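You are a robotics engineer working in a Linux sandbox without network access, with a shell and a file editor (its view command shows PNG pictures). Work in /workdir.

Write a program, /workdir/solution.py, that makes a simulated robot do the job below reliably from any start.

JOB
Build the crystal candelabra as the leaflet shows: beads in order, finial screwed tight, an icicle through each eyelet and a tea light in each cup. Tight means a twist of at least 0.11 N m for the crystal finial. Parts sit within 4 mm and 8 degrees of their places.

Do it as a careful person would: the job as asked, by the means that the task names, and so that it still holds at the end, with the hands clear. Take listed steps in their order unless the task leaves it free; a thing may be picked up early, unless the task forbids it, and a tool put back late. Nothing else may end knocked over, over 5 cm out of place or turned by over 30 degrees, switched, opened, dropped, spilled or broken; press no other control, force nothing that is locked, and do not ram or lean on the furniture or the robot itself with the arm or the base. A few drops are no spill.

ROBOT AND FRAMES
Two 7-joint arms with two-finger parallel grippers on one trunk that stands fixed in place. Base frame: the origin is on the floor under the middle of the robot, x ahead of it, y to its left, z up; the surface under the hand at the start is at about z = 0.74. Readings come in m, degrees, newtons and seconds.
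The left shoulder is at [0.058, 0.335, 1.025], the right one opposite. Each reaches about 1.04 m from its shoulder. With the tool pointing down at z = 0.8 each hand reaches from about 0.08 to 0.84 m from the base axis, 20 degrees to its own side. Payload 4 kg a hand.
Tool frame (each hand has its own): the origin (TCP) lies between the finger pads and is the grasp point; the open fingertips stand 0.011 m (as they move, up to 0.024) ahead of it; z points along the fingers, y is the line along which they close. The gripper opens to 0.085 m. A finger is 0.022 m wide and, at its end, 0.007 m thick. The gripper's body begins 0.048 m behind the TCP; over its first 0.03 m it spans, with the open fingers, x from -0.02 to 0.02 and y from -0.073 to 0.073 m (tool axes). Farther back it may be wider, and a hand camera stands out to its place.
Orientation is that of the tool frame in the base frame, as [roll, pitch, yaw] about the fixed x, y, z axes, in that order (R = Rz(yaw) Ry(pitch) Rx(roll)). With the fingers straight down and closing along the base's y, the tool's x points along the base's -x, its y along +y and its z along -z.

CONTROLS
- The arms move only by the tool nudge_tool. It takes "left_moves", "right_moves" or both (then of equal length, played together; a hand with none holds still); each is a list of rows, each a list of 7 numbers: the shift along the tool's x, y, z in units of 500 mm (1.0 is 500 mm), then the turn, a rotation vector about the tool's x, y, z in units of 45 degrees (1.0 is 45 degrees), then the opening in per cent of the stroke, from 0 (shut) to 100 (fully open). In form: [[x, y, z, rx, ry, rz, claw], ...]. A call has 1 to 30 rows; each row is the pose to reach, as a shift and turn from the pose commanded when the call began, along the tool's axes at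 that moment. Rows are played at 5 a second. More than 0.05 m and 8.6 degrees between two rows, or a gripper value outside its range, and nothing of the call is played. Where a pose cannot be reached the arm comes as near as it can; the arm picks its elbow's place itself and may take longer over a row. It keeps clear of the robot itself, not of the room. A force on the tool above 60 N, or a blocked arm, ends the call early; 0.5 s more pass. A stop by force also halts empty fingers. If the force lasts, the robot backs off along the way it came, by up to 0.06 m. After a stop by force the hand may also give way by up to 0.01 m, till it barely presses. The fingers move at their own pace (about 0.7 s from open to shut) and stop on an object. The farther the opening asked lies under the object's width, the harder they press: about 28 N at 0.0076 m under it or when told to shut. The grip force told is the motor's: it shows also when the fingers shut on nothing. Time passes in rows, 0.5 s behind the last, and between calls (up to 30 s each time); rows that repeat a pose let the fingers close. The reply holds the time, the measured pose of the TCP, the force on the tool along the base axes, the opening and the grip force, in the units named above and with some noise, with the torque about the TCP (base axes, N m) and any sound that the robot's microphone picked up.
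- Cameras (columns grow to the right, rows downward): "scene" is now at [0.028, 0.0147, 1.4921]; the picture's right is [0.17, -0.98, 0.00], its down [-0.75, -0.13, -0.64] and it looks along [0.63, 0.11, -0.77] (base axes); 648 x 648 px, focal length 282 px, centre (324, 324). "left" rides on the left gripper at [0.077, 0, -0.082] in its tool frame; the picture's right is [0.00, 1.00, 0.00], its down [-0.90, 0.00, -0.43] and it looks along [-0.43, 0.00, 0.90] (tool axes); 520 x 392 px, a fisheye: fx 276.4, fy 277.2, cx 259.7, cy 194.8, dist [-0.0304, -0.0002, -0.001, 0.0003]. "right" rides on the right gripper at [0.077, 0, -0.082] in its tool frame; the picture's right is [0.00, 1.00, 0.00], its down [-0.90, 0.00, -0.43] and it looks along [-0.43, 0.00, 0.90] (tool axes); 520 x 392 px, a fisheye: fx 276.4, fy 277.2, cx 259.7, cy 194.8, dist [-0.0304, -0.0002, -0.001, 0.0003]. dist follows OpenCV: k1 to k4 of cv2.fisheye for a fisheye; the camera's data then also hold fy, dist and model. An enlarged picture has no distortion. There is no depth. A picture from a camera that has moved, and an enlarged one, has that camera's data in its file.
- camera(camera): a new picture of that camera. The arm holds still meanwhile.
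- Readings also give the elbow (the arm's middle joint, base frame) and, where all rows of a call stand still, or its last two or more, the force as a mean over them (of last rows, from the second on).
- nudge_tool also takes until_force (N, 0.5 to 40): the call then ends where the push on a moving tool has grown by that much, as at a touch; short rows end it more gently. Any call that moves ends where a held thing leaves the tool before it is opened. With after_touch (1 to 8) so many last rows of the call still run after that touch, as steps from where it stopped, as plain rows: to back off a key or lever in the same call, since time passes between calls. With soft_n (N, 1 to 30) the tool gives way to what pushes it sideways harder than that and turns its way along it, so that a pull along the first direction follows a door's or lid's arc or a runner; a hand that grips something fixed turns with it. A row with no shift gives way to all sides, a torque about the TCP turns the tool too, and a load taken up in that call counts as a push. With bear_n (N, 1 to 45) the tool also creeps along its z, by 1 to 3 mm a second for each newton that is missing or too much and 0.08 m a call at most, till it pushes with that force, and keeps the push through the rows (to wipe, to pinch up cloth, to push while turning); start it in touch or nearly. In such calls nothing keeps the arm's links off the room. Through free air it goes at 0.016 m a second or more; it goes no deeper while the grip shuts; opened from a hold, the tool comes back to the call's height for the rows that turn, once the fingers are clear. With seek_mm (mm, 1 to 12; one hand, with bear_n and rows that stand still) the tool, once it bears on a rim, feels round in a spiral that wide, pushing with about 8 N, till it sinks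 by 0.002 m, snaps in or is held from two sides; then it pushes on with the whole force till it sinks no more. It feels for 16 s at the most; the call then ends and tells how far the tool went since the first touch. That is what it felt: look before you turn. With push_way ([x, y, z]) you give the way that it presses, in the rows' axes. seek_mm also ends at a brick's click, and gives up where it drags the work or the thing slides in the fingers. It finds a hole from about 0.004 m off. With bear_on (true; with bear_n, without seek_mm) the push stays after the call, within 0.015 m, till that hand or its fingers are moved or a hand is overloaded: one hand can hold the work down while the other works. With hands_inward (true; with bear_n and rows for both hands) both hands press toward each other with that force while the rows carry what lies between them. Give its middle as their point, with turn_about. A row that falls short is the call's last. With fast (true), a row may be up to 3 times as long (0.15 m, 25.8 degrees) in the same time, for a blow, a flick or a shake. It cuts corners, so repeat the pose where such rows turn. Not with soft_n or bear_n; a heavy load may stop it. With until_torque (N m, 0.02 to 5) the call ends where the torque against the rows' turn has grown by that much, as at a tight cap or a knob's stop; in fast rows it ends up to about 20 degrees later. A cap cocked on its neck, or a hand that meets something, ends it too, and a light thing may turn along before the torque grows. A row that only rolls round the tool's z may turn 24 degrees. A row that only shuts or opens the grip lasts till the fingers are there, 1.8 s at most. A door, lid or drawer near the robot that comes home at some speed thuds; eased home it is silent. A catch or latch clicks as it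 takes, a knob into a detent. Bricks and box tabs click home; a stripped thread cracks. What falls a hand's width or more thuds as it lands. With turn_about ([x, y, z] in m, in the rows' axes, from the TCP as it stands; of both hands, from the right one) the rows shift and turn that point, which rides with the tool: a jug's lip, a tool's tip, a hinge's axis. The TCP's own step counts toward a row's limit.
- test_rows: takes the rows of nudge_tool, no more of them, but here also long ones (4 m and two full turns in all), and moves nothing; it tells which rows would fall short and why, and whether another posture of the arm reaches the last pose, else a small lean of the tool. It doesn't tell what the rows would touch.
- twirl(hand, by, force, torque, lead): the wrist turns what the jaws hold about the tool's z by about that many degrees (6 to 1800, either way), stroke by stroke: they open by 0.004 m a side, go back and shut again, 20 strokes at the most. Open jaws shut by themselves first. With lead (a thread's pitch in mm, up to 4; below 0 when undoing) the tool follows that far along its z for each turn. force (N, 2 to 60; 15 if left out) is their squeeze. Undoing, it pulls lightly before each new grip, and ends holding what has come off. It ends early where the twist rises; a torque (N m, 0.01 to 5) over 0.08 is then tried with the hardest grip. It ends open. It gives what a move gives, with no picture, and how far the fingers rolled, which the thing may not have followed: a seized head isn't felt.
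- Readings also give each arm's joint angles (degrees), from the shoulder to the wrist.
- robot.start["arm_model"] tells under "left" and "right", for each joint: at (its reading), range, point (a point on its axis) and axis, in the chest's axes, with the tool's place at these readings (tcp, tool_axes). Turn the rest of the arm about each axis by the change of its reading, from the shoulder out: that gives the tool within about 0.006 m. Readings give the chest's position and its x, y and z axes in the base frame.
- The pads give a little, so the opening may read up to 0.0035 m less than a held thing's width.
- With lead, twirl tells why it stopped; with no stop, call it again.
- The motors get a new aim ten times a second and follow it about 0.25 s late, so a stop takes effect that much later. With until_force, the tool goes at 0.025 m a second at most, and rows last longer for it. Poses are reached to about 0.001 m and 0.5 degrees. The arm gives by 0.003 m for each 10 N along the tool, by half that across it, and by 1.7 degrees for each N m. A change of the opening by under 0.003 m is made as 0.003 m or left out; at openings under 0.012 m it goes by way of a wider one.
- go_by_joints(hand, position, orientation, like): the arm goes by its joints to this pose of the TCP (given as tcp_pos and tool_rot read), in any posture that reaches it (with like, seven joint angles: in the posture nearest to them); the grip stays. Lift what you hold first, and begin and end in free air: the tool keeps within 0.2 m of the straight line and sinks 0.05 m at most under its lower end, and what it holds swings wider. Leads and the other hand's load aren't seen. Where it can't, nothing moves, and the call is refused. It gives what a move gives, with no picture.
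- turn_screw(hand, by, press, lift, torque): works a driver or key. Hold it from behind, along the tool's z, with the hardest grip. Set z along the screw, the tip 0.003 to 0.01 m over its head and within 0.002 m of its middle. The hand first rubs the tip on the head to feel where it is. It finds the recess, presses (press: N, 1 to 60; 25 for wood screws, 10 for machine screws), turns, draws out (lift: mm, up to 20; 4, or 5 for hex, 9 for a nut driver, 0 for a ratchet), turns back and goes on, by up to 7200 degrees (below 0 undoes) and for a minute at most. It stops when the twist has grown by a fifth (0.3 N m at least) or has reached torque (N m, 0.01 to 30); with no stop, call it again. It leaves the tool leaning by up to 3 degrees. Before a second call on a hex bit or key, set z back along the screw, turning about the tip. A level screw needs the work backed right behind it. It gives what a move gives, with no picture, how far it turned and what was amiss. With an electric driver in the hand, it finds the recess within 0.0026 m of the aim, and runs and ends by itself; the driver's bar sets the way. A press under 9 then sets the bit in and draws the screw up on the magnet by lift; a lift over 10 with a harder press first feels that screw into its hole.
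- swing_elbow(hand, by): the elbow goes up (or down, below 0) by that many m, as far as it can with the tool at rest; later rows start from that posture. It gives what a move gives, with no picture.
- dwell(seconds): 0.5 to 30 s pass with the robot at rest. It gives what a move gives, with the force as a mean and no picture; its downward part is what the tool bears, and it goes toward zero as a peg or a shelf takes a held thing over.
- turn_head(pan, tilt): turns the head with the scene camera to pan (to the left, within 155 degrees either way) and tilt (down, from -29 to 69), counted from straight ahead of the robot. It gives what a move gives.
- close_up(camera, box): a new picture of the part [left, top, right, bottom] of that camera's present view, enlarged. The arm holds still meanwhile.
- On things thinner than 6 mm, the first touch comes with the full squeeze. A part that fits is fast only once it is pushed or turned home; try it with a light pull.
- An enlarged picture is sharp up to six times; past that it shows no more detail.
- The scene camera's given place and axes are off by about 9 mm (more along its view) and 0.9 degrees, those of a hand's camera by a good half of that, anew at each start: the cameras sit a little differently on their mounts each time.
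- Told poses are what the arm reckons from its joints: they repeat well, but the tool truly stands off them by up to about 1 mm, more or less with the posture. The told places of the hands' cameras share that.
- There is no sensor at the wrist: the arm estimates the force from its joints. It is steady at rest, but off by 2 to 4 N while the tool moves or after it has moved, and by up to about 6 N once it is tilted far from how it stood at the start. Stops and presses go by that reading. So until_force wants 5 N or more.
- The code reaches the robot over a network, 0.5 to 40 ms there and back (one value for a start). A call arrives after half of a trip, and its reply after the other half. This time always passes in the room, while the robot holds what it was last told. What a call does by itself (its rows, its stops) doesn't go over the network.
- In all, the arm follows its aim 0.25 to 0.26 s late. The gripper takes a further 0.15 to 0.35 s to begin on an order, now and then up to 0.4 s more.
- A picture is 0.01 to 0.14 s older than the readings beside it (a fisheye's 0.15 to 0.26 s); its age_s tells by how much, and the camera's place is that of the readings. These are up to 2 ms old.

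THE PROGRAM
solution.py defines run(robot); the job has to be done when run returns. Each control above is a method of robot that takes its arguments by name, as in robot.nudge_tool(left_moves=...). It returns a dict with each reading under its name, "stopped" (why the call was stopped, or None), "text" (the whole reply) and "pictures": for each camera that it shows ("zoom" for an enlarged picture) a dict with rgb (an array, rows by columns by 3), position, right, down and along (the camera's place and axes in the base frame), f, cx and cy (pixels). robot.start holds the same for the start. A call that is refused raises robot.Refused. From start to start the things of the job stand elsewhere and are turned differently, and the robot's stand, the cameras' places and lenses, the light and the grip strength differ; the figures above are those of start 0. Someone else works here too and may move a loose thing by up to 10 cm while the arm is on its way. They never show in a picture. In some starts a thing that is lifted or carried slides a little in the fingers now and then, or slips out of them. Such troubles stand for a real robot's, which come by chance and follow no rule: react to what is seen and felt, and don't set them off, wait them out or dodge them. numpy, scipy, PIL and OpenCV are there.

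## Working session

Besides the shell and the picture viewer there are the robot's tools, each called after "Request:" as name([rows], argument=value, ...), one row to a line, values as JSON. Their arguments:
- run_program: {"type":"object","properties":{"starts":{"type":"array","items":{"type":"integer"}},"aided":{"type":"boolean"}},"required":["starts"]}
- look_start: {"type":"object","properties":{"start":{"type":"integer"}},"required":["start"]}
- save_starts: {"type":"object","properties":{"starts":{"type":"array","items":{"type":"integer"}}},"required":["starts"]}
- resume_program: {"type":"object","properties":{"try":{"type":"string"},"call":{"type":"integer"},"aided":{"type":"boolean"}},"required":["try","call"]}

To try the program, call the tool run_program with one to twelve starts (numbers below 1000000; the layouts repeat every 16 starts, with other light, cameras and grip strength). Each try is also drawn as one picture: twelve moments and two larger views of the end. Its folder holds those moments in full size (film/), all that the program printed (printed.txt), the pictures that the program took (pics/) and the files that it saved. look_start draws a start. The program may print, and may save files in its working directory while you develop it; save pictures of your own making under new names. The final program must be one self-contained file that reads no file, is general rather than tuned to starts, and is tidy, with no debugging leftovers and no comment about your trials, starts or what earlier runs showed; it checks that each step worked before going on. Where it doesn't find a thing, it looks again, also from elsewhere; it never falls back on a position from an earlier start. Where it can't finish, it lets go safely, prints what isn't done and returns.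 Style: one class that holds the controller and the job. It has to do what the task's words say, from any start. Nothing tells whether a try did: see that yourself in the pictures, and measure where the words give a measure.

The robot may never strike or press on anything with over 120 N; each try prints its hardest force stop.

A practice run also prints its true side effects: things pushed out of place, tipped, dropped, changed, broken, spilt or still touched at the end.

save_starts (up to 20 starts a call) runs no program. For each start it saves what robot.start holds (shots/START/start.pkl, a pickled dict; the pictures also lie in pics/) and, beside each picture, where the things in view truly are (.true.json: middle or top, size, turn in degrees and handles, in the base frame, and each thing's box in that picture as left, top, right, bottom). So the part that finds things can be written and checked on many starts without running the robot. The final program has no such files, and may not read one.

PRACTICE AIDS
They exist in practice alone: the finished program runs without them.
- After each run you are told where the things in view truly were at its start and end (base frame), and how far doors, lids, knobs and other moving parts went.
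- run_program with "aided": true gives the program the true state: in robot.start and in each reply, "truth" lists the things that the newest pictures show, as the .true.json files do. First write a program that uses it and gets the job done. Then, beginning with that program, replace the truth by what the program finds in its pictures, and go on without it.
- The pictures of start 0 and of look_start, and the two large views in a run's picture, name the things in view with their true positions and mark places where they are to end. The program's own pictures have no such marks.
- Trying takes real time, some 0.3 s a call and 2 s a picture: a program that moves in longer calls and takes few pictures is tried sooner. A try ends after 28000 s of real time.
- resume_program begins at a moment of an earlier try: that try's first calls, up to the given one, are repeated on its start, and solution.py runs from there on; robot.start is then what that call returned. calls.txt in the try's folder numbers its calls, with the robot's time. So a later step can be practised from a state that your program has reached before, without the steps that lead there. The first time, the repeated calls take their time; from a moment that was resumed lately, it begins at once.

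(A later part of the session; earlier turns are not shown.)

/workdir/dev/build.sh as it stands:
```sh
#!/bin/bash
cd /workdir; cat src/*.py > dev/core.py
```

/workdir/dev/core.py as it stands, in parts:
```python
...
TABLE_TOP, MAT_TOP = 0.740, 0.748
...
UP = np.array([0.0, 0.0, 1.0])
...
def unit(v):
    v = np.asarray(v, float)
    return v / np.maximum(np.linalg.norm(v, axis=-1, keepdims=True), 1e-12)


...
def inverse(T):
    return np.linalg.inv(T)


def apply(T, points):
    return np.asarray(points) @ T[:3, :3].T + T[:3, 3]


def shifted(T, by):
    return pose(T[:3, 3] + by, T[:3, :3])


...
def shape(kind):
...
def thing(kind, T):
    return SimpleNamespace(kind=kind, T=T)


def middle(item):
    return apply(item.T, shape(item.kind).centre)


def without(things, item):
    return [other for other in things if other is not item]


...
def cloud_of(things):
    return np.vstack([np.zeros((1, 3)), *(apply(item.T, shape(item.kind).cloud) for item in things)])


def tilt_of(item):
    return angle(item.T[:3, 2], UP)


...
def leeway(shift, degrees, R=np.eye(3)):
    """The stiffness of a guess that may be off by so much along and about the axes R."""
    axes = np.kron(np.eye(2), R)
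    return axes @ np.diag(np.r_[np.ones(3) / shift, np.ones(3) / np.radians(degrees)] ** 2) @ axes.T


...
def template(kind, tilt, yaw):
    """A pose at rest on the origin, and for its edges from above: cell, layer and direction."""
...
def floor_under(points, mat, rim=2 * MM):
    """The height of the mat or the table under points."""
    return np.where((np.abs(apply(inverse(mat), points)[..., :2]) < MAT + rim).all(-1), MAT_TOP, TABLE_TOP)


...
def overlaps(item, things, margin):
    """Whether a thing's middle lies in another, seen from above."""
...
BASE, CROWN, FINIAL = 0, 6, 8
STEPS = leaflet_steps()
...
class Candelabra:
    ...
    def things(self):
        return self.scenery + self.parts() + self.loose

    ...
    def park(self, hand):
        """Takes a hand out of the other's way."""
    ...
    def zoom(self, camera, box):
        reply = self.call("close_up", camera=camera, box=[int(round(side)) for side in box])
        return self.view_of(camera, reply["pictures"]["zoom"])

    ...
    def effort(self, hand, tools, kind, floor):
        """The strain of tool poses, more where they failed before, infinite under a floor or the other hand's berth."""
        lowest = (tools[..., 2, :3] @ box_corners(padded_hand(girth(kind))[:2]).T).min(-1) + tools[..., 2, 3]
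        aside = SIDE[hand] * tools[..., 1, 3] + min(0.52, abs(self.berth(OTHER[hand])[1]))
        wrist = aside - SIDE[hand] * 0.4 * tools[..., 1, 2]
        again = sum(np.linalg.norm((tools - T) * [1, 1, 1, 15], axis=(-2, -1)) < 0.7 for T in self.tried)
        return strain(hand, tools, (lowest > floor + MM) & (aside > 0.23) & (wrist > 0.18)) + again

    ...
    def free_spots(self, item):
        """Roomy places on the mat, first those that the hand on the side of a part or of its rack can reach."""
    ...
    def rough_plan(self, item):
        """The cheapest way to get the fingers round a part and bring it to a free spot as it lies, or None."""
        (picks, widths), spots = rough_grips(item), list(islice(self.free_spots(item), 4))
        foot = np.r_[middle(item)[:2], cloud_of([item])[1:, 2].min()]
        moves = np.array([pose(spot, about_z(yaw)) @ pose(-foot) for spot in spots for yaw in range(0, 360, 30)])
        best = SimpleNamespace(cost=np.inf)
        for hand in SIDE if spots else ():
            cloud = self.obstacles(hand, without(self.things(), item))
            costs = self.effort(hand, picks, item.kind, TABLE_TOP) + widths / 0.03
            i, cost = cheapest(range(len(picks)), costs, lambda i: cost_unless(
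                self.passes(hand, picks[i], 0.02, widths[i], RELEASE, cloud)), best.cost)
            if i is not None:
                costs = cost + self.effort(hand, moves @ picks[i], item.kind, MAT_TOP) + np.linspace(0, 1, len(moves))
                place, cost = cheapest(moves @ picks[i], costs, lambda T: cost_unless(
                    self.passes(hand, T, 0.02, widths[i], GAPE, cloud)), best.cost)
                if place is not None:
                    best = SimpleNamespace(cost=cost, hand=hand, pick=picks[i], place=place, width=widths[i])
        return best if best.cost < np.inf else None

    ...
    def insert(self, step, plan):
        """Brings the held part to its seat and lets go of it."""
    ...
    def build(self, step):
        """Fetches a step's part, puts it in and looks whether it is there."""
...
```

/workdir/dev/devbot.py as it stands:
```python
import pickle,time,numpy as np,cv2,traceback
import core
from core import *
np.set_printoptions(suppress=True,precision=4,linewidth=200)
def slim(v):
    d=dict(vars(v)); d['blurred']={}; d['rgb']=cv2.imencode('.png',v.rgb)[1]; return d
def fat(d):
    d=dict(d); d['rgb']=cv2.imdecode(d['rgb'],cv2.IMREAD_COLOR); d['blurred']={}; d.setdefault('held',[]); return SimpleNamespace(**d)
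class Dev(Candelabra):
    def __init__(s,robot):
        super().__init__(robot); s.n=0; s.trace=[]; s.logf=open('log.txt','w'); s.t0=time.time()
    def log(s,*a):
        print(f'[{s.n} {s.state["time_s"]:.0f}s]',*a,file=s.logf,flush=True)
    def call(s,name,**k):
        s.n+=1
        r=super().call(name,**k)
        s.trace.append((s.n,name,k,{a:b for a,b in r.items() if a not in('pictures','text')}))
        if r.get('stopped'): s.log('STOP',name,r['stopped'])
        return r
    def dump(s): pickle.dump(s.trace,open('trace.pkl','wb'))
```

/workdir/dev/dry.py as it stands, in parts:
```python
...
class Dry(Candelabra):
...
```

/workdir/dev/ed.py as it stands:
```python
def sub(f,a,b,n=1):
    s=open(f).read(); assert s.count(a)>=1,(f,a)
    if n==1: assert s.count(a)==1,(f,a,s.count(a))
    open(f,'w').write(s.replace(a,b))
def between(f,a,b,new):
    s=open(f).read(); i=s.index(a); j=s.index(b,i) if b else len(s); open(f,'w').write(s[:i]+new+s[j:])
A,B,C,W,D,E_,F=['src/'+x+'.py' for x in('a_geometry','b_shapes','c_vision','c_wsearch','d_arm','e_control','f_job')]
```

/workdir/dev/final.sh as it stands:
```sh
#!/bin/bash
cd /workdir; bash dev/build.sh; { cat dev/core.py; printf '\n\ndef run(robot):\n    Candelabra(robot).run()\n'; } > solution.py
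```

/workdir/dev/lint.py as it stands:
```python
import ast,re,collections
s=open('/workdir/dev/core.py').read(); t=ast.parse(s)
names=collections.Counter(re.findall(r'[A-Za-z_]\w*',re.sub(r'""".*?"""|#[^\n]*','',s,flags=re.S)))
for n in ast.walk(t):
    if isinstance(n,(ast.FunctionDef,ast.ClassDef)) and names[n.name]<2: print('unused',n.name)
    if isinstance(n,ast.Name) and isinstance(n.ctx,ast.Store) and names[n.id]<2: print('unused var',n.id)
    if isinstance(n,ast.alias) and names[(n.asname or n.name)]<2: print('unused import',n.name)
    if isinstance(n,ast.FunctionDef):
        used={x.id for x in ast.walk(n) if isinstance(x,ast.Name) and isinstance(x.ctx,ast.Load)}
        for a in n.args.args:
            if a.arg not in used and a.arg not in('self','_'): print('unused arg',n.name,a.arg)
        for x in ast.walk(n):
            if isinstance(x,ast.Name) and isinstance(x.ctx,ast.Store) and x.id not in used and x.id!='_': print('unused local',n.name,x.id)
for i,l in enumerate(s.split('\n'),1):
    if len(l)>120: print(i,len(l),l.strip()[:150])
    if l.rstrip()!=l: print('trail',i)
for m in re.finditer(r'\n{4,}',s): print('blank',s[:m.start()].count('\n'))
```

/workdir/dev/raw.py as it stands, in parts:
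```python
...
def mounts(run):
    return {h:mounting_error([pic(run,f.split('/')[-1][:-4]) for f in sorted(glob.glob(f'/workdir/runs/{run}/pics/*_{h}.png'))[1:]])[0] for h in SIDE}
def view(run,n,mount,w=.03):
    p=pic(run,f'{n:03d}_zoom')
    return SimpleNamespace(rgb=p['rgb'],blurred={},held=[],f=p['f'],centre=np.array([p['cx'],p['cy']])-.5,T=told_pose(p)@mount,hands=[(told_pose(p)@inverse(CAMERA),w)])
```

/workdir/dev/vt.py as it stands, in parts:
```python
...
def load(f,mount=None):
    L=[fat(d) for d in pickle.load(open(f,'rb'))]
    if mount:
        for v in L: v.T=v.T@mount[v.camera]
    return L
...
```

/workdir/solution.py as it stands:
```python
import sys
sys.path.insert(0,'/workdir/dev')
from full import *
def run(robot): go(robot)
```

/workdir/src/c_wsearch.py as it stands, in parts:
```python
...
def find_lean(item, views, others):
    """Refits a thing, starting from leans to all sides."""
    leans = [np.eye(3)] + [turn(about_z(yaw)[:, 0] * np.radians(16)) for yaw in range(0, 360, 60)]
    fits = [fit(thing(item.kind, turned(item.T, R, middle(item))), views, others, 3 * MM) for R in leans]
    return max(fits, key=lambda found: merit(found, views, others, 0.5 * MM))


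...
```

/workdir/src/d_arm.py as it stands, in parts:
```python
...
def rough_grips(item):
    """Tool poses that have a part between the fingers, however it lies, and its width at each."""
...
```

```bash
cd /workdir && python - <<'E'
import sys; sys.path.insert(0,'dev')
from ed import *
sub(F,"rough_grips(item), list(islice(self.free_spots(item), 4))","rough_grips(item), list(self.free_spots(item))")
sub(F,"""                costs = cost + self.effort(hand, moves @ picks[i], item.kind, MAT_TOP) + np.linspace(0, 1, len(moves))
""","""                costs = cost + self.effort(hand, moves @ picks[i], item.kind, MAT_TOP) + np.arange(len(moves)) / 48
""")
E
bash dev/build.sh; cat > dev/drymap.py <<'E'
# map of where a fallen part can be recovered: python dev/drymap.py world kind@tilt
from dry import *
import copy
core.print=lambda *a:None
n=int(sys.argv[1]); kind,t=sys.argv[2].split('@'); t=int(t); c=Dry(n); c.out=[]; c.park('right'); c.park('left'); st=[s for s in STEPS if s.kind==kind][int(os.environ.get('TH',0))]
for s in STEPS[:st.number-1]:
    c.loose=without(c.loose,next(i for i in c.loose if i.kind==s.kind)); c.built[s.number]=thing(s.kind,c.built[s.host].T@s.T)
c.tight=st.number>FINIAL
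c.loose=[i for i in c.loose if i.kind!=kind]; rng=np.random.default_rng(0); tree=cKDTree(cloud_of(c.things())); b=apply(inverse(c.mat),c.built[0].T[:3,3]); S=float(os.environ.get('S',.04))
for x in b[0]+np.arange(.12,-.121,-S):
    row=''
    for y in b[1]+np.arange(.16,-.161,-S):
        p=apply(c.mat,[x,y,0]); on=np.abs(apply(inverse(c.built[0].T),p)[:2]).max()<.055; p[2]=floor_under(p,c.mat)+.0125*on; r='#'
        for _ in range(12):
            it=thing(kind,shifted(template(kind,t,int(rng.uniform(0,360)))[0],p))
            if tree.query(cloud_of([it])[1:]+UP*.004*on)[0].min()>.003 and not overlaps(it,without(c.things(),c.built[0]) if on else c.things(),.003):
                d=copy.copy(c)
                for k in('state','built','loose','parked','opening','offered','tried','failures','refuted'): setattr(d,k,copy.deepcopy(getattr(c,k)))
                d.out=[]; d.loose.append(it)
                try: d.build(st); r=str(len(d.out))+'P'*('PULL' in d.out)+'C'*('CARRY' in d.out)
                except Trouble as e: r='X' if 'reached' in str(e) else 'T'; os.environ.get('V') and print(e,d.out)
                break
        row+=(r+"'"*int(on)).ljust(5)
    print(f'{x:5.2f}',row,flush=True)
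E
timeout 570 python dev/drymap.py 0 icicle@86 & TH=2 timeout 570 python dev/drymap.py 14 icicle@86 > /tmp/m2.txt; wait; cat /tmp/m2.txt
```

```text
 0.14 1    #    X    2    X    2P   X    2    3P   
 0.10 X    #    #    X    X    3P   X    1    2P   
 0.06 X    #    X    X'   4P'  1'   3P   3P   2    
 0.02 X    #    #    X'   #'   X'   2P   2    3P   
-0.02 2    #    #    2'   X'   4P'  3P   4P   3P   
-0.06 2    4P   X    3P   X    X    #    #    #    
-0.10 2    3    #    2    4P   1    2    #    #    
 0.14 1    #    X    2P   X    2    3P   3P   3P   
 0.10 2P   #    #    2P   X    3P   X    1    X    
 0.06 4P   #    X    X'   2P'  X'   X    1    X    
 0.02 5P   #    #    X'   #'   3P'  3P   4P   4P   
-0.02 4P   #    X    X'   X'   X'   2    #    1    
-0.06 1    2P   3P   X    X    X    3    #    #    
-0.10 2    2    2    2    2    4P   4P   #    #    
```

```bash
cd /workdir && python dev/lint.py; bash dev/final.sh; wc -l solution.py; head -30 solution.py; grep -n "open(\|pickle\|/workdir\|import " solution.py; mkdir -p /tmp/versions; cp solution.py /tmp/versions/v030.py; cp -r src /tmp/versions/src030
```

```text
unused Candelabra
unused run
2007 solution.py
"""Builds the crystal candelabra of the leaflet with two arms and their cameras.

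Things are found by fitting their shapes to the edges in pictures.  Each is gripped
in a way that leaves room both where it lies and where it goes, is measured again in
the hand, is lowered under a force limit and is looked at once more in its place.
Poses are 4 x 4 matrices in the base frame; shapes are written in millimetres.
"""
from collections import Counter
from contextlib import suppress
from functools import lru_cache
from itertools import chain, combinations, islice, product
from types import SimpleNamespace

import cv2
import numpy as np
from scipy.optimize import least_squares
from scipy.spatial import cKDTree
from scipy.spatial.transform import Rotation

MM = 0.001
TABLE_TOP, MAT_TOP = 0.740, 0.748
MAT = np.array([0.16, 0.38])
UP = np.array([0.0, 0.0, 1.0])


# ---------------------------------------------------------------------- geometry

def unit(v):
    v = np.asarray(v, float)
    return v / np.maximum(np.linalg.norm(v, axis=-1, keepdims=True), 1e-12)
8:from collections import Counter
9:from contextlib import suppress
10:from functools import lru_cache
11:from itertools import chain, combinations, islice, product
12:from types import SimpleNamespace
14:import cv2
15:import numpy as np
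16:from scipy.optimize import least_squares
17:from scipy.spatial import cKDTree
18:from scipy.spatial.transform import Rotation
```

Request:
run_program(starts=[97,98,101,102,104,105])

```text
start 97: the program ran to its end; ended at 1306 s after 885 calls; force stops 0; side effects: none; picture: runs/030_start97/film.png
truly, at the start (base frame, m): candelabra base middle [0.62, -0.063, 0.84], turned -94.0 degrees; silver stem foot middle [0.659, -0.283, 0.761], turned 12.0 degrees; teal crystal bead middle [0.688, -0.422, 0.762], turned 37.0 degrees; rhinestone spacer middle [0.751, -0.051, 0.753], turned 104.0 degrees; clear crystal ball middle [0.71, -0.358, 0.767], turned 154.0 degrees; rhinestone spacer middle [0.436, -0.39, 0.753], turned 29.0 degrees; candelabra crown middle [0.678, 0.259, 0.757], turned 166.0 degrees; teal crystal bead middle [0.578, -0.244, 0.762], turned 8.0 degrees; crystal peg cup middle [0.434, -0.223, 0.765], turned -149.0 degrees; gold tea light middle [0.518, 0.028, 0.767], turned -98.0 degrees; teal icicle middle [0.6, 0.051, 0.787], turned -94.0 degrees; crystal peg cup middle [0.462, -0.329, 0.762], turned -44.0 degrees; gold tea light middle [0.519, 0.082, 0.767], turned -100.0 degrees; teal icicle middle [0.642, 0.048, 0.787], turned -94.0 degrees; crystal peg cup middle [0.47, -0.103, 0.765], turned 175.0 degrees; gold tea light middle [0.517, 0.338, 0.764], turned -136.0 degrees
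truly, at the end (base frame, m): candelabra base middle [0.62, -0.062, 0.84], turned -99.0 degrees; silver stem foot middle [0.621, -0.062, 0.774], turned 175.0 degrees; teal crystal bead middle [0.62, -0.062, 0.801], turned 62.0 degrees; rhinestone spacer middle [0.62, -0.062, 0.868], turned 103.0 degrees; clear crystal ball middle [0.62, -0.061, 0.844], turned 172.0 degrees; rhinestone spacer middle [0.62, -0.062, 0.82], turned 63.0 degrees; candelabra crown middle [0.62, -0.062, 0.882], turned 81.0 degrees; teal crystal bead middle [0.62, -0.061, 0.905], turned 24.0 degrees; crystal peg cup middle [0.543, -0.05, 0.893], turned -126.0 degrees; gold tea light middle [0.609, -0.138, 0.92], turned -107.0 degrees; teal icicle middle [0.574, 0.0, 0.865], turned -90.0 degrees; crystal peg cup middle [0.608, -0.139, 0.893], turned -124.0 degrees; gold tea light middle [0.698, -0.073, 0.92], turned -23.0 degrees; teal icicle middle [0.558, -0.108, 0.865], turned -106.0 degrees; crystal peg cup middle [0.632, 0.015, 0.893], turned 169.0 degrees; gold tea light middle [0.632, 0.015, 0.92], turned 166.0 degrees
The candelabra is built.

start 98: the program ran to its end; ended at 1361 s after 979 calls; force stops 0; side effects: none; picture: runs/030_start98/film.png
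truly, at the start (base frame, m): candelabra base middle [0.621, -0.029, 0.84], turned -77.0 degrees; silver stem foot middle [0.79, -0.217, 0.761], turned 38.0 degrees; teal crystal bead middle [0.539, -0.069, 0.762], turned -78.0 degrees; rhinestone spacer middle [0.774, -0.084, 0.753], turned -57.0 degrees; clear crystal ball middle [0.778, -0.3, 0.767], turned -77.0 degrees; rhinestone spacer middle [0.667, -0.332, 0.753], turned 14.0 degrees; candelabra crown middle [0.596, 0.227, 0.757], turned -77.0 degrees; teal crystal bead middle [0.543, -0.437, 0.762], turned 160.0 degrees; crystal peg cup middle [0.553, -0.329, 0.765], turned 13.0 degrees; gold tea light middle [0.383, 0.147, 0.765], turned -6.0 degrees; teal icicle middle [0.567, 0.074, 0.787], turned -77.0 degrees; crystal peg cup middle [0.777, -0.379, 0.765], turned -175.0 degrees; gold tea light middle [0.423, 0.313, 0.767], turned 109.0 degrees; teal icicle middle [0.608, 0.084, 0.787], turned -77.0 degrees; crystal peg cup middle [0.482, -0.115, 0.765], turned 122.0 degrees; gold tea light middle [0.416, 0.063, 0.767], turned 114.0 degrees
truly, at the end (base frame, m): candelabra base middle [0.621, -0.029, 0.84], turned -77.0 degrees; silver stem foot middle [0.62, -0.029, 0.774], turned 63.0 degrees; teal crystal bead middle [0.621, -0.029, 0.905], turned -84.0 degrees; rhinestone spacer middle [0.621, -0.029, 0.868], turned -56.0 degrees; clear crystal ball middle [0.62, -0.029, 0.844], turned -47.0 degrees; rhinestone spacer middle [0.62, -0.028, 0.82], turned 38.0 degrees; candelabra crown middle [0.621, -0.029, 0.882], turned -78.0 degrees; teal crystal bead middle [0.62, -0.029, 0.801], turned -142.0 degrees; crystal peg cup middle [0.545, -0.046, 0.893], turned 41.0 degrees; gold tea light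 middle [0.638, -0.106, 0.92], turned 99.0 degrees; teal icicle middle [0.555, 0.013, 0.865], turned -83.0 degrees; crystal peg cup middle [0.697, -0.012, 0.893], turned -142.0 degrees; gold tea light middle [0.545, -0.045, 0.92], turned 88.0 degrees; teal icicle middle [0.579, -0.095, 0.865], turned -96.0 degrees; crystal peg cup middle [0.604, 0.047, 0.893], turned 140.0 degrees; gold tea light middle [0.697, -0.012, 0.92], turned 12.0 degrees
Looking again: the light is not where it was
The candelabra is built.

start 101: the program ran to its end; ended at 1318 s after 891 calls; force stops 0; side effects: none; picture: runs/030_start101/film.png
truly, at the start (base frame, m): candelabra base middle [0.636, -0.022, 0.84], turned -84.0 degrees; silver stem foot middle [0.742, -0.048, 0.761], turned 98.0 degrees; teal crystal bead middle [0.445, -0.238, 0.762], turned -6.0 degrees; rhinestone spacer middle [0.737, 0.017, 0.753], turned -119.0 degrees; clear crystal ball middle [0.685, -0.267, 0.767], turned -166.0 degrees; rhinestone spacer middle [0.708, -0.387, 0.753], turned -14.0 degrees; candelabra crown middle [0.628, 0.242, 0.757], turned -86.0 degrees; teal crystal bead middle [0.434, -0.028, 0.762], turned 171.0 degrees; crystal peg cup middle [0.489, -0.382, 0.765], turned -41.0 degrees; gold tea light middle [0.446, 0.203, 0.767], turned -60.0 degrees; teal icicle middle [0.574, 0.096, 0.787], turned -86.0 degrees; crystal peg cup middle [0.583, -0.203, 0.762], turned -166.0 degrees; gold tea light middle [0.41, 0.322, 0.767], turned 174.0 degrees; teal icicle middle [0.616, 0.099, 0.787], turned -86.0 degrees; crystal peg cup middle [0.444, -0.14, 0.765], turned -11.0 degrees; gold tea light middle [0.479, 0.367, 0.765], turned -163.0 degrees
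truly, at the end (base frame, m): candelabra base middle [0.637, -0.022, 0.84], turned -85.0 degrees; silver stem foot middle [0.637, -0.022, 0.774], turned 142.0 degrees; teal crystal bead middle [0.636, -0.022, 0.801], turned 46.0 degrees; rhinestone spacer middle [0.637, -0.023, 0.868], turned -125.0 degrees; clear crystal ball middle [0.637, -0.023, 0.844], turned -173.0 degrees; rhinestone spacer middle [0.637, -0.023, 0.82], turned 36.0 degrees; candelabra crown middle [0.637, -0.022, 0.882], turned -86.0 degrees; teal crystal bead middle [0.637, -0.023, 0.905], turned -100.0 degrees; crystal peg cup middle [0.559, -0.028, 0.893], turned -7.0 degrees; gold tea light middle [0.631, 0.056, 0.92], turned -55.0 degrees; teal icicle middle [0.578, 0.028, 0.865], turned -86.0 degrees; crystal peg cup middle [0.643, -0.1, 0.893], turned 141.0 degrees; gold tea light middle [0.643, -0.099, 0.92], turned -100.0 degrees; teal icicle middle [0.586, -0.082, 0.865], turned -103.0 degrees; crystal peg cup middle [0.715, -0.016, 0.893], turned 166.0 degrees; gold tea light middle [0.558, -0.028, 0.92], turned 130.0 degrees
The candelabra is built.

start 102: the program ran to its end; ended at 1246 s after 886 calls; force stops 0; side effects: none; picture: runs/030_start102/film.png
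truly, at the start (base frame, m): candelabra base middle [0.525, -0.005, 0.84], turned 111.0 degrees; silver stem foot middle [0.6, -0.218, 0.761], turned 147.0 degrees; teal crystal bead middle [0.516, -0.111, 0.762], turned -94.0 degrees; rhinestone spacer middle [0.604, -0.139, 0.753], turned 72.0 degrees; clear crystal ball middle [0.68, -0.287, 0.759], turned 180.0 degrees; rhinestone spacer middle [0.333, -0.182, 0.753], turned 145.0 degrees; candelabra crown middle [0.555, 0.257, 0.757], turned -94.0 degrees; teal crystal bead middle [0.44, -0.241, 0.762], turned 85.0 degrees; crystal peg cup middle [0.327, 0.049, 0.765], turned -3.0 degrees; gold tea light middle [0.321, 0.138, 0.765], turned -71.0 degrees; teal icicle middle [0.481, 0.12, 0.787], turned -94.0 degrees; crystal peg cup middle [0.482, -0.182, 0.765], turned 172.0 degrees; gold tea light middle [0.417, 0.111, 0.767], turned -130.0 degrees; teal icicle middle [0.523, 0.117, 0.787], turned -94.0 degrees; crystal peg cup middle [0.29, -0.3, 0.757], turned 10.0 degrees; gold tea light middle [0.327, 0.307, 0.764], turned 44.0 degrees
truly, at the end (base frame, m): candelabra base middle [0.525, -0.005, 0.84], turned 111.0 degrees; silver stem foot middle [0.525, -0.004, 0.774], turned 163.0 degrees; teal crystal bead middle [0.526, -0.005, 0.801], turned -61.0 degrees; rhinestone spacer middle [0.526, -0.005, 0.82], turned 69.0 degrees; clear crystal ball middle [0.525, -0.004, 0.844], turned -154.0 degrees; rhinestone spacer middle [0.526, -0.005, 0.868], turned -138.0 degrees; candelabra crown middle [0.525, -0.004, 0.882], turned -160.0 degrees; teal crystal bead middle [0.525, -0.004, 0.905], turned 124.0 degrees; crystal peg cup middle [0.599, 0.022, 0.893], turned 16.0 degrees; gold tea light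 middle [0.553, -0.077, 0.92], turned 10.0 degrees; teal icicle middle [0.558, 0.066, 0.865], turned -105.0 degrees; crystal peg cup middle [0.452, -0.031, 0.893], turned -173.0 degrees; gold tea light middle [0.599, 0.022, 0.92], turned -151.0 degrees; teal icicle middle [0.597, -0.037, 0.865], turned -78.0 degrees; crystal peg cup middle [0.552, -0.078, 0.893], turned 44.0 degrees; gold tea light middle [0.452, -0.032, 0.92], turned 105.0 degrees
The candelabra is built.

start 104: the program ran to its end; ended at 1864 s after 1444 calls; force stops 0; side effects: none; picture: runs/030_start104/film.png
truly, at the start (base frame, m): candelabra base middle [0.566, 0.076, 0.84], turned -4.0 degrees; silver stem foot middle [0.696, -0.056, 0.761], turned 157.0 degrees; teal crystal bead middle [0.381, -0.057, 0.756], turned -74.0 degrees; rhinestone spacer middle [0.737, 0.051, 0.749], turned -16.0 degrees; clear crystal ball middle [0.754, -0.235, 0.767], turned -3.0 degrees; rhinestone spacer middle [0.454, -0.217, 0.753], turned 158.0 degrees; candelabra crown middle [0.568, 0.397, 0.757], turned 5.0 degrees; teal crystal bead middle [0.591, -0.163, 0.762], turned -35.0 degrees; crystal peg cup middle [0.591, -0.043, 0.765], turned -175.0 degrees; gold tea light middle [0.422, 0.497, 0.759], turned -22.0 degrees; teal icicle middle [0.54, 0.183, 0.787], turned -83.0 degrees; crystal peg cup middle [0.44, -0.138, 0.765], turned 169.0 degrees; gold tea light middle [0.368, 0.199, 0.764], turned 128.0 degrees; teal icicle middle [0.581, 0.188, 0.787], turned -83.0 degrees; crystal peg cup middle [0.636, -0.245, 0.765], turned -116.0 degrees; gold tea light middle [0.362, 0.421, 0.767], turned -166.0 degrees
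truly, at the end (base frame, m): candelabra base middle [0.565, 0.076, 0.84], turned -4.0 degrees; silver stem foot middle [0.565, 0.076, 0.774], turned 49.0 degrees; teal crystal bead middle [0.565, 0.076, 0.905], turned 127.0 degrees; rhinestone spacer middle [0.565, 0.076, 0.82], turned 15.0 degrees; clear crystal ball middle [0.565, 0.076, 0.844], turned 36.0 degrees; rhinestone spacer middle [0.566, 0.076, 0.868], turned 153.0 degrees; candelabra crown middle [0.565, 0.076, 0.882], turned -5.0 degrees; teal crystal bead middle [0.565, 0.076, 0.801], turned -18.0 degrees; crystal peg cup middle [0.558, -0.002, 0.893], turned 168.0 degrees; gold tea light middle [0.642, 0.068, 0.92], turned -64.0 degrees; teal icicle middle [0.615, 0.016, 0.865], turned -100.0 degrees; crystal peg cup middle [0.487, 0.082, 0.893], turned -164.0 degrees; gold tea light middle [0.559, -0.003, 0.92], turned -146.0 degrees; teal icicle middle [0.504, 0.025, 0.865], turned -97.0 degrees; crystal peg cup middle [0.572, 0.153, 0.893], turned -158.0 degrees; gold tea light middle [0.486, 0.082, 0.92], turned 179.0 degrees
Looking again: the spacer slipped out
Looking again: the finial slipped out
Looking again: no finial could be picked up
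The candelabra is built.

start 105: the program ran to its end; ended at 1337 s after 978 calls; force stops 0; side effects: none; picture: runs/030_start105/film.png
truly, at the start (base frame, m): candelabra base middle [0.595, -0.064, 0.84], turned -98.0 degrees; silver stem foot middle [0.704, -0.03, 0.761], turned 77.0 degrees; teal crystal bead middle [0.39, -0.238, 0.762], turned 1.0 degrees; rhinestone spacer middle [0.722, -0.148, 0.753], turned -123.0 degrees; clear crystal ball middle [0.765, -0.353, 0.759], turned 69.0 degrees; rhinestone spacer middle [0.373, -0.381, 0.753], turned -128.0 degrees; candelabra crown middle [0.708, 0.189, 0.757], turned -92.0 degrees; teal crystal bead middle [0.648, -0.505, 0.754], turned 99.0 degrees; crystal peg cup middle [0.384, -0.321, 0.765], turned -92.0 degrees; gold tea light middle [0.674, 0.377, 0.759], turned 79.0 degrees; teal icicle middle [0.582, 0.052, 0.787], turned -98.0 degrees; crystal peg cup middle [0.576, -0.436, 0.765], turned -156.0 degrees; gold tea light middle [0.563, 0.376, 0.759], turned 146.0 degrees; teal icicle middle [0.624, 0.046, 0.787], turned -98.0 degrees; crystal peg cup middle [0.457, -0.03, 0.765], turned -13.0 degrees; gold tea light middle [0.428, 0.11, 0.765], turned 78.0 degrees
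truly, at the end (base frame, m): candelabra base middle [0.595, -0.064, 0.84], turned -98.0 degrees; silver stem foot middle [0.595, -0.063, 0.774], turned 93.0 degrees; teal crystal bead middle [0.596, -0.064, 0.905], turned 102.0 degrees; rhinestone spacer middle [0.596, -0.064, 0.82], turned -105.0 degrees; clear crystal ball middle [0.595, -0.065, 0.844], turned 101.0 degrees; candelabra crown middle [0.596, -0.064, 0.882], turned -99.0 degrees; teal crystal bead middle [0.595, -0.064, 0.801], turned 111.0 degrees; crystal peg cup middle [0.583, -0.142, 0.893], turned 11.0 degrees; gold tea light middle [0.608, 0.014, 0.92], turned 49.0 degrees; teal icicle middle [0.55, -0.001, 0.865], turned -102.0 degrees; crystal peg cup middle [0.673, -0.076, 0.893], turned -159.0 degrees; gold tea light middle [0.519, -0.053, 0.92], turned 101.0 degrees; teal icicle middle [0.533, -0.11, 0.865], turned -109.0 degrees; crystal peg cup middle [0.608, 0.013, 0.893], turned -11.0 degrees; gold tea light middle [0.673, -0.076, 0.92], turned -27.0 degrees; teal icicle middle [0.658, -0.018, 0.865], turned -101.0 degrees
Looking again: the bead slipped out
The candelabra is built.
```

```bash
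cd /workdir; cmp solution.py /tmp/versions/v030.py && echo same; ls runs/030_start104 | head; ls runs/030_start104/pics | wc -l; ls runs/030_start104/pics | tail -4; head -3 runs/030_start104/calls.txt | cut -c1-250; cat dev/raw.py | head -40; df -h /workdir | tail -1
```

```text
same
calls.txt
film
film.png
pics
printed.txt
solution.py
1394
945_zoom.json
945_zoom.png
947_zoom.json
947_zoom.png
1 0.1 s camera
2 3.4 s swing_elbow
3 6.3 s nudge_tool
# views from the pictures that a run saved by itself
from vt import *
import json,glob
def pic(run,name):
    p=json.load(open(f'/workdir/runs/{run}/pics/{name}.json')); p['rgb']=cv2.imread(f'/workdir/runs/{run}/pics/{name}.png')[...,::-1].copy(); return p
def mounts(run):
    return {h:mounting_error([pic(run,f.split('/')[-1][:-4]) for f in sorted(glob.glob(f'/workdir/runs/{run}/pics/*_{h}.png'))[1:]])[0] for h in SIDE}
def view(run,n,mount,w=.03):
    p=pic(run,f'{n:03d}_zoom')
    return SimpleNamespace(rgb=p['rgb'],blurred={},held=[],f=p['f'],centre=np.array([p['cx'],p['cy']])-.5,T=told_pose(p)@mount,hands=[(told_pose(p)@inverse(CAMERA),w)])
/dev/vda        252G   18G   64G  23% /
```

View /workdir/runs/030_start104/film.png

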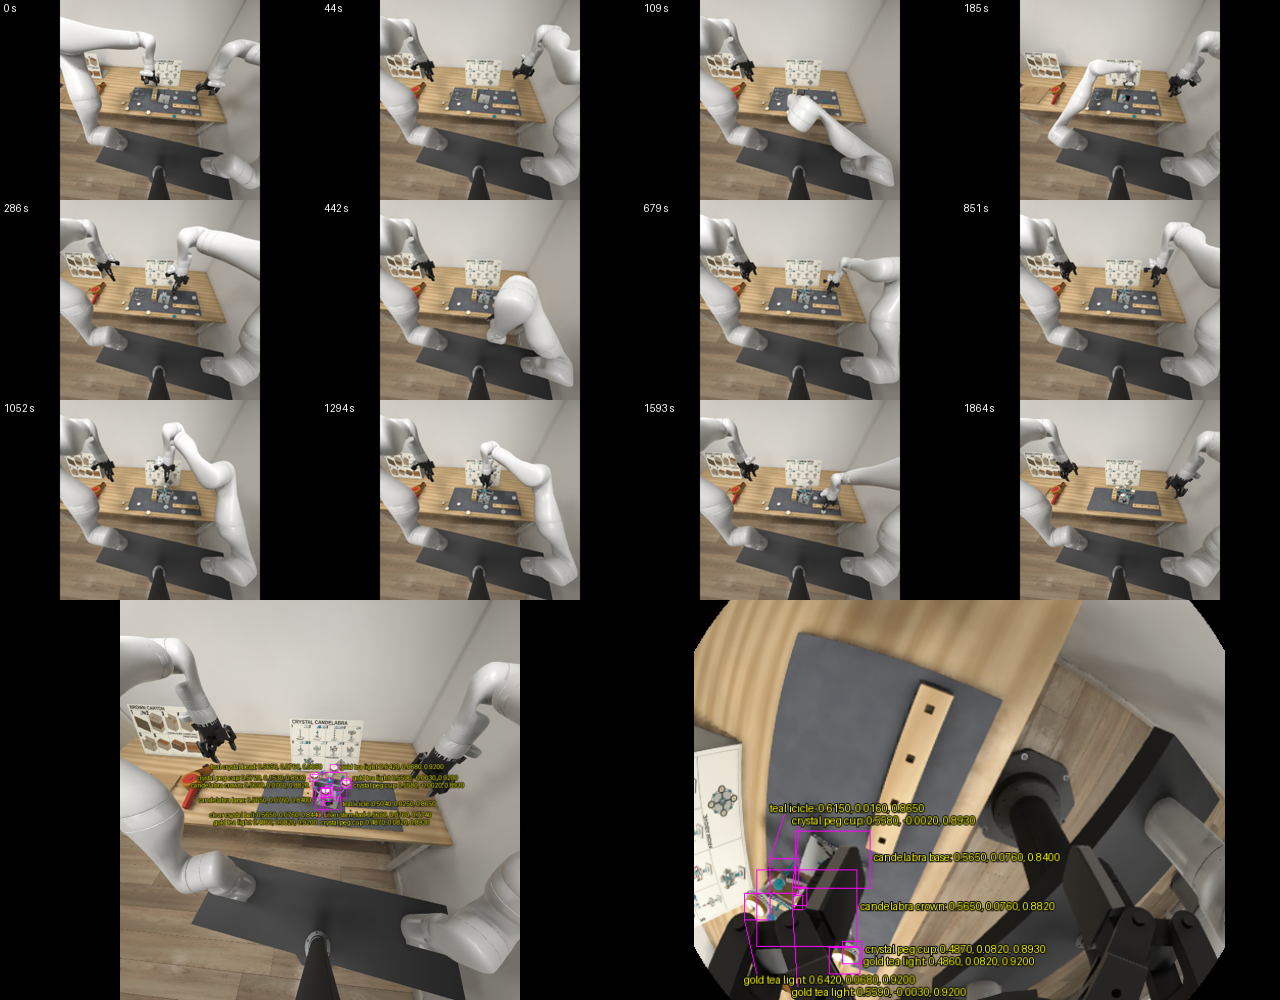

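```bash
cd /workdir && cat > dev/strip.py <<'E'
# montage of a self-contained run's close looks: python dev/strip.py run t0 t1 [size]
import sys,json,cv2,numpy as np,os
run,t0,t1=sys.argv[1],float(sys.argv[2]),float(sys.argv[3]); S=int(sys.argv[4]) if len(sys.argv)>4 else 128
C=[l.split() for l in open(f'runs/{run}/calls.txt')]; ims=[]
for i,c in enumerate(C):
    if c[3]=='close_up' and t0<float(c[1])<t1 and C[i-1][3]!='close_up' and C[i+1][3]!='close_up':
        f=f'runs/{run}/pics/{int(c[0]):03d}_zoom'; p=json.load(open(f+'.json')); im=cv2.resize(cv2.imread(f+'.png'),(S,S),interpolation=cv2.INTER_AREA)
        cv2.putText(im,c[0],(2,12),0,.42,(0,255,255),1); ims.append(im)
n=1280//S; ims+=[0*ims[0]]*(-len(ims)%n)
cv2.imwrite('/tmp/strip.jpg',np.vstack([np.hstack(ims[i:i+n]) for i in range(0,len(ims),n)]))
E
python dev/strip.py 030_start104 480 1000; grep -v "s [a-z_]*$" runs/030_start*/calls.txt | cut -c1-200 | head
```

```text
Traceback (most recent call last):
  File "/workdir/dev/strip.py", line 7, in <module>
    f=f'runs/{run}/pics/{int(c[0]):03d}_zoom'; p=json.load(open(f+'.json')); im=cv2.resize(cv2.imread(f+'.png'),(S,S),interpolation=cv2.INTER_AREA)
                                                           ~~~~^^^^^^^^^^^
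FileNotFoundError: [Errno 2] No such file or directory: 'runs/030_start104/pics/406_zoom.json'
```

View /tmp/strip.jpg

```text
The path /tmp/strip.jpg does not exist. Please provide a valid path.
```

```bash
cd /workdir && ls runs/030_start104/pics | grep json | sort -n | awk 'NR%60==1' | tr '\n' ' '; ls runs/030_start104/pics | sort -n | tail -1; grep -c "close_up\|camera" runs/030_start104/calls.txt; grep -c nudge runs/030_start104/calls.txt; cat runs/030_start104/pics/947_zoom.json | tr -d ' \n' | cut -c1-500; echo; sed -n 400,410p runs/030_start104/calls.txt; ls runs/030_start104/pics/40[0-9]*json
```

```text
000_left.json 075_zoom.json 207_zoom.json 321_zoom.json 476_zoom.json 551_zoom.json 723_zoom.json 799_zoom.json 877_zoom.json 1180_zoom.json 1365_zoom.json 1466_zoom.json 1508_zoom.png
694
728
{"position":[0.5587,-0.0035,1.1196],"right":[-0.9986,0.036,-0.0377],"down":[0.0148,0.8902,0.4554],"along":[0.0499,0.4543,-0.8895],"f":1244.7,"cx":212.6,"cy":328.3,"age_s":0.2}

400 477.9 s nudge_tool
401 477.9 s close_up
402 480.1 s nudge_tool
403 481.6 s nudge_tool
404 483.3 s nudge_tool
405 486.0 s nudge_tool
406 486.0 s close_up
407 487.6 s nudge_tool
408 487.6 s close_up
409 488.9 s nudge_tool
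410 489.0 s close_up
runs/030_start104/pics/401_zoom.json
runs/030_start104/pics/408_zoom.json
```

```bash
cd /workdir && python - <<'E'
import sys; sys.path.insert(0,'dev')
from ed import *
sub('dev/strip.py',"for i,c in enumerate(C):\n","P=iter(sorted((f[:-5] for f in os.listdir(f'runs/{run}/pics') if f.endswith('json') and f[:3]!='000'),key=lambda f:int(f.split('_')[0])))\nfor i,c in enumerate(C):\n    if c[3] in('close_up','camera'): name=next(P)\n")
sub('dev/strip.py',"{int(c[0]):03d}_zoom'","{name}'")
sub('dev/strip.py',"cv2.putText(im,c[0],","cv2.putText(im,name[:-5]+' '+c[1][:-2]+'s',")
E
python dev/strip.py 030_start104 480 1000
```

```text
(no output)
```

View /tmp/strip.jpg

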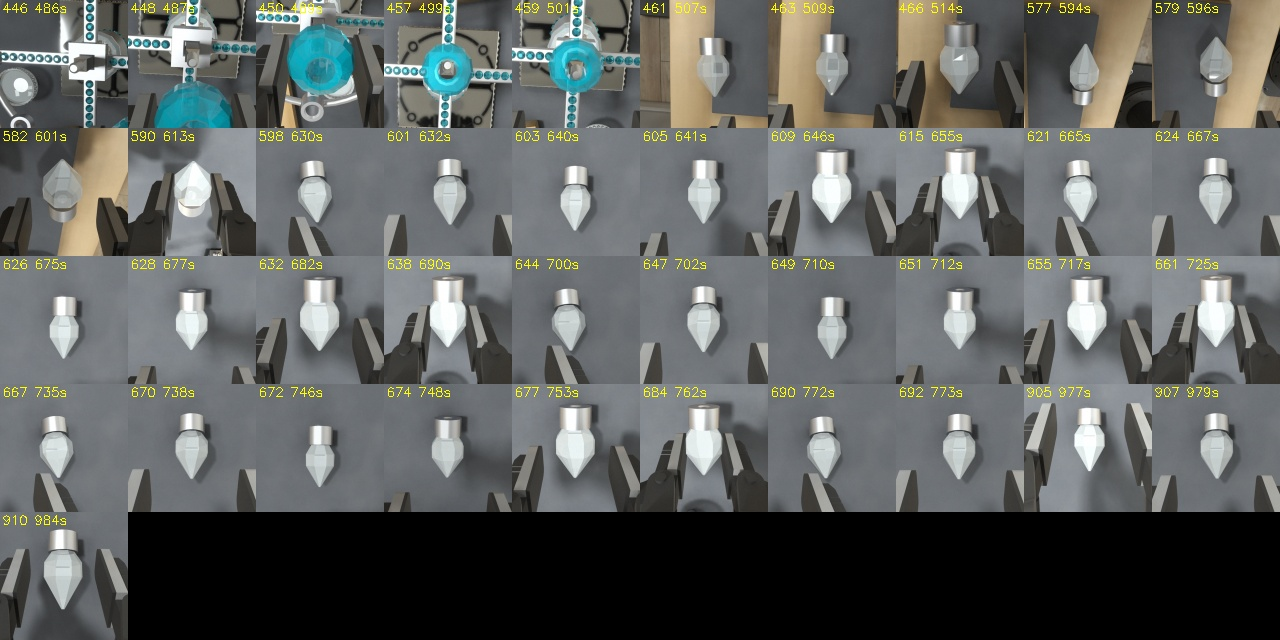

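```bash
cd /workdir && cat > /tmp/r104.py <<'E'
import sys; sys.path.insert(0,'/workdir/dev')
from raw import *
run='030_start104'; M=mounts(run)['right']; out=[]
for a,b in[(598,601),(603,605),(621,624),(626,628),(644,647),(667,670),(690,692),(905,907)]:
    V=[view(run,n,M,.04) for n in(a,b)]
    P=[]
    for v in V:
        h,w=v.rgb.shape[:2]; r=v.T[:3,:3]@unit([(w/2-v.centre[0])/v.f,(h/2-v.centre[1])/v.f,1]); P.append(v.T[:3,3]+r*(.761-v.T[2,3])/r[2])
    p=np.mean(P,0); p[2]=MAT_TOP
    best=max((fit(thing('finial',shifted(template('finial',90,y)[0],p)),V,(),3*MM,stiffness=leeway(5*MM,10)) for y in range(0,360,20)),key=lambda f:f.score)
    best=fit(best,V,(),3*MM,stiffness=leeway(5*MM,10)); s=find_lean(best,V,[])
    T=V[1].hands[0][0]
    print(a,middle(s).round(4),f'tilt {tilt_of(best):.1f} {tilt_of(s):.1f} yaw {np.degrees(np.arctan2(s.T[1,2],s.T[0,2])):.1f} score {s.score:.2f}','tool z',T[:3,2].round(2),'x',T[:3,0].round(2)); out.append(s.T)
pickle.dump(out,open('/tmp/f104.pkl','wb'))
E
python /tmp/r104.py; grep -n -A22 "^def settled" src/c_wsearch.py; grep -n -A16 "^def template" src/c_wsearch.py
```

```text
598 [ 0.6492 -0.1459  0.7605] tilt 90.0 88.1 yaw -88.6 score 0.67 tool z [-0.    0.63 -0.78] x [-0.    0.78  0.63]
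603 [ 0.6496 -0.1462  0.7608] tilt 83.7 83.8 yaw -89.5 score 0.72 tool z [-0.01  0.23 -0.97] x [-0.03  0.97  0.23]
621 [ 0.6469 -0.1455  0.7611] tilt 89.1 88.9 yaw -90.0 score 0.64 tool z [-0.    0.63 -0.78] x [0.   0.78 0.63]
626 [ 0.6471 -0.1454  0.7609] tilt 83.5 83.5 yaw -90.3 score 0.64 tool z [-0.   -0.02 -1.  ] x [-0.    1.   -0.02]
644 [ 0.648  -0.1455  0.7609] tilt 90.0 88.3 yaw -89.8 score 0.66 tool z [-0.    0.63 -0.78] x [0.01 0.78 0.63]
667 [ 0.6463 -0.1441  0.7609] tilt 89.1 88.9 yaw -89.7 score 0.64 tool z [-0.    0.64 -0.77] x [0.   0.77 0.64]
690 [ 0.6481 -0.1451  0.7608] tilt 90.0 90.1 yaw -90.0 score 0.65 tool z [-0.01  0.62 -0.78] x [0.   0.78 0.62]
905 [ 0.6478 -0.144   0.7605] tilt 86.3 86.4 yaw -89.7 score 0.71 tool z [ 0.    0.62 -0.78] x [0.01 0.78 0.62]
202:def settled(item, mat, within=4.5 * MM):
203-    """A thing that was seen to be nearly on the mat, the table or its rack, set right on it."""
204-    gap = hovering(item, mat) - 8 * MM * hangs(item)
205-    return thing(item.kind, shifted(item.T, -UP * gap * (abs(gap) < within)))
206-
207-
208-def overlaps(item, things, margin):
209-    """Whether a thing's middle lies in another, seen from above."""
210-    for other in things:
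211-        offset = apply(inverse(other.T), middle(item))
212-        if other.kind == "leaflet":
213-            if offset[0] > -8 * MM and abs(offset[1]) < BLOCKS["leaflet"][1][1] * MM:
214-                return True
215-        elif other.kind in BLOCKS or other.kind == "base":
216-            cloud = shape(other.kind).cloud
217-            if ((offset > cloud.min(0) - margin) & (offset < cloud.max(0) + margin))[:2].all():
218-                return True
219-        elif (np.linalg.norm((middle(other) - middle(item))[:2]) < 0.75 * shape(other.kind).width + margin
220-              and abs(middle(other)[2] - middle(item)[2]) < 0.05):
221-            return True
222-    return False
223-
224-
56:def template(kind, tilt, yaw):
57-    """A pose at rest on the origin, and for its edges from above: cell, layer and direction."""
58-    form, R = shape(kind), about_z(yaw) @ about_y(tilt)
59-    T = pose(-np.r_[(R @ form.centre)[:2], (form.edges[:, :3] @ R[2]).min()], R)
60-    points, across = outline(thing(kind, T), UP * 0.4)
61-    low = np.flatnonzero(points[:, 2] < 14.4 * LAYER)
62-    chosen = np.random.default_rng(0).permutation(low)[:60]
63-    twice = 2 * np.arctan2(across[chosen, 1], across[chosen, 0])
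64-    return T, np.round(points[chosen] / [CELL, CELL, LAYER]).astype(int), np.c_[np.cos(twice), np.sin(twice)]
65-
66-
67-def guesses(layers, frame, kind, tilt, floors=FLOORS):
68-    """Likely poses of a kind at one tilt in edge layers, the likeliest first."""
69-    best, winner, options = np.zeros(layers.shape[2:], np.float32), np.zeros(layers.shape[2:], int), []
70-    for floor in FLOORS[1:] if kind in BLOCKS else floors:
71-        step = 360 if tilt in (0, 180) else 45 if tilt < 30 or kind in ("bead", "ball") else 15
72-        for yaw in YAWS.get(kind, range(0, 360, step)):
```

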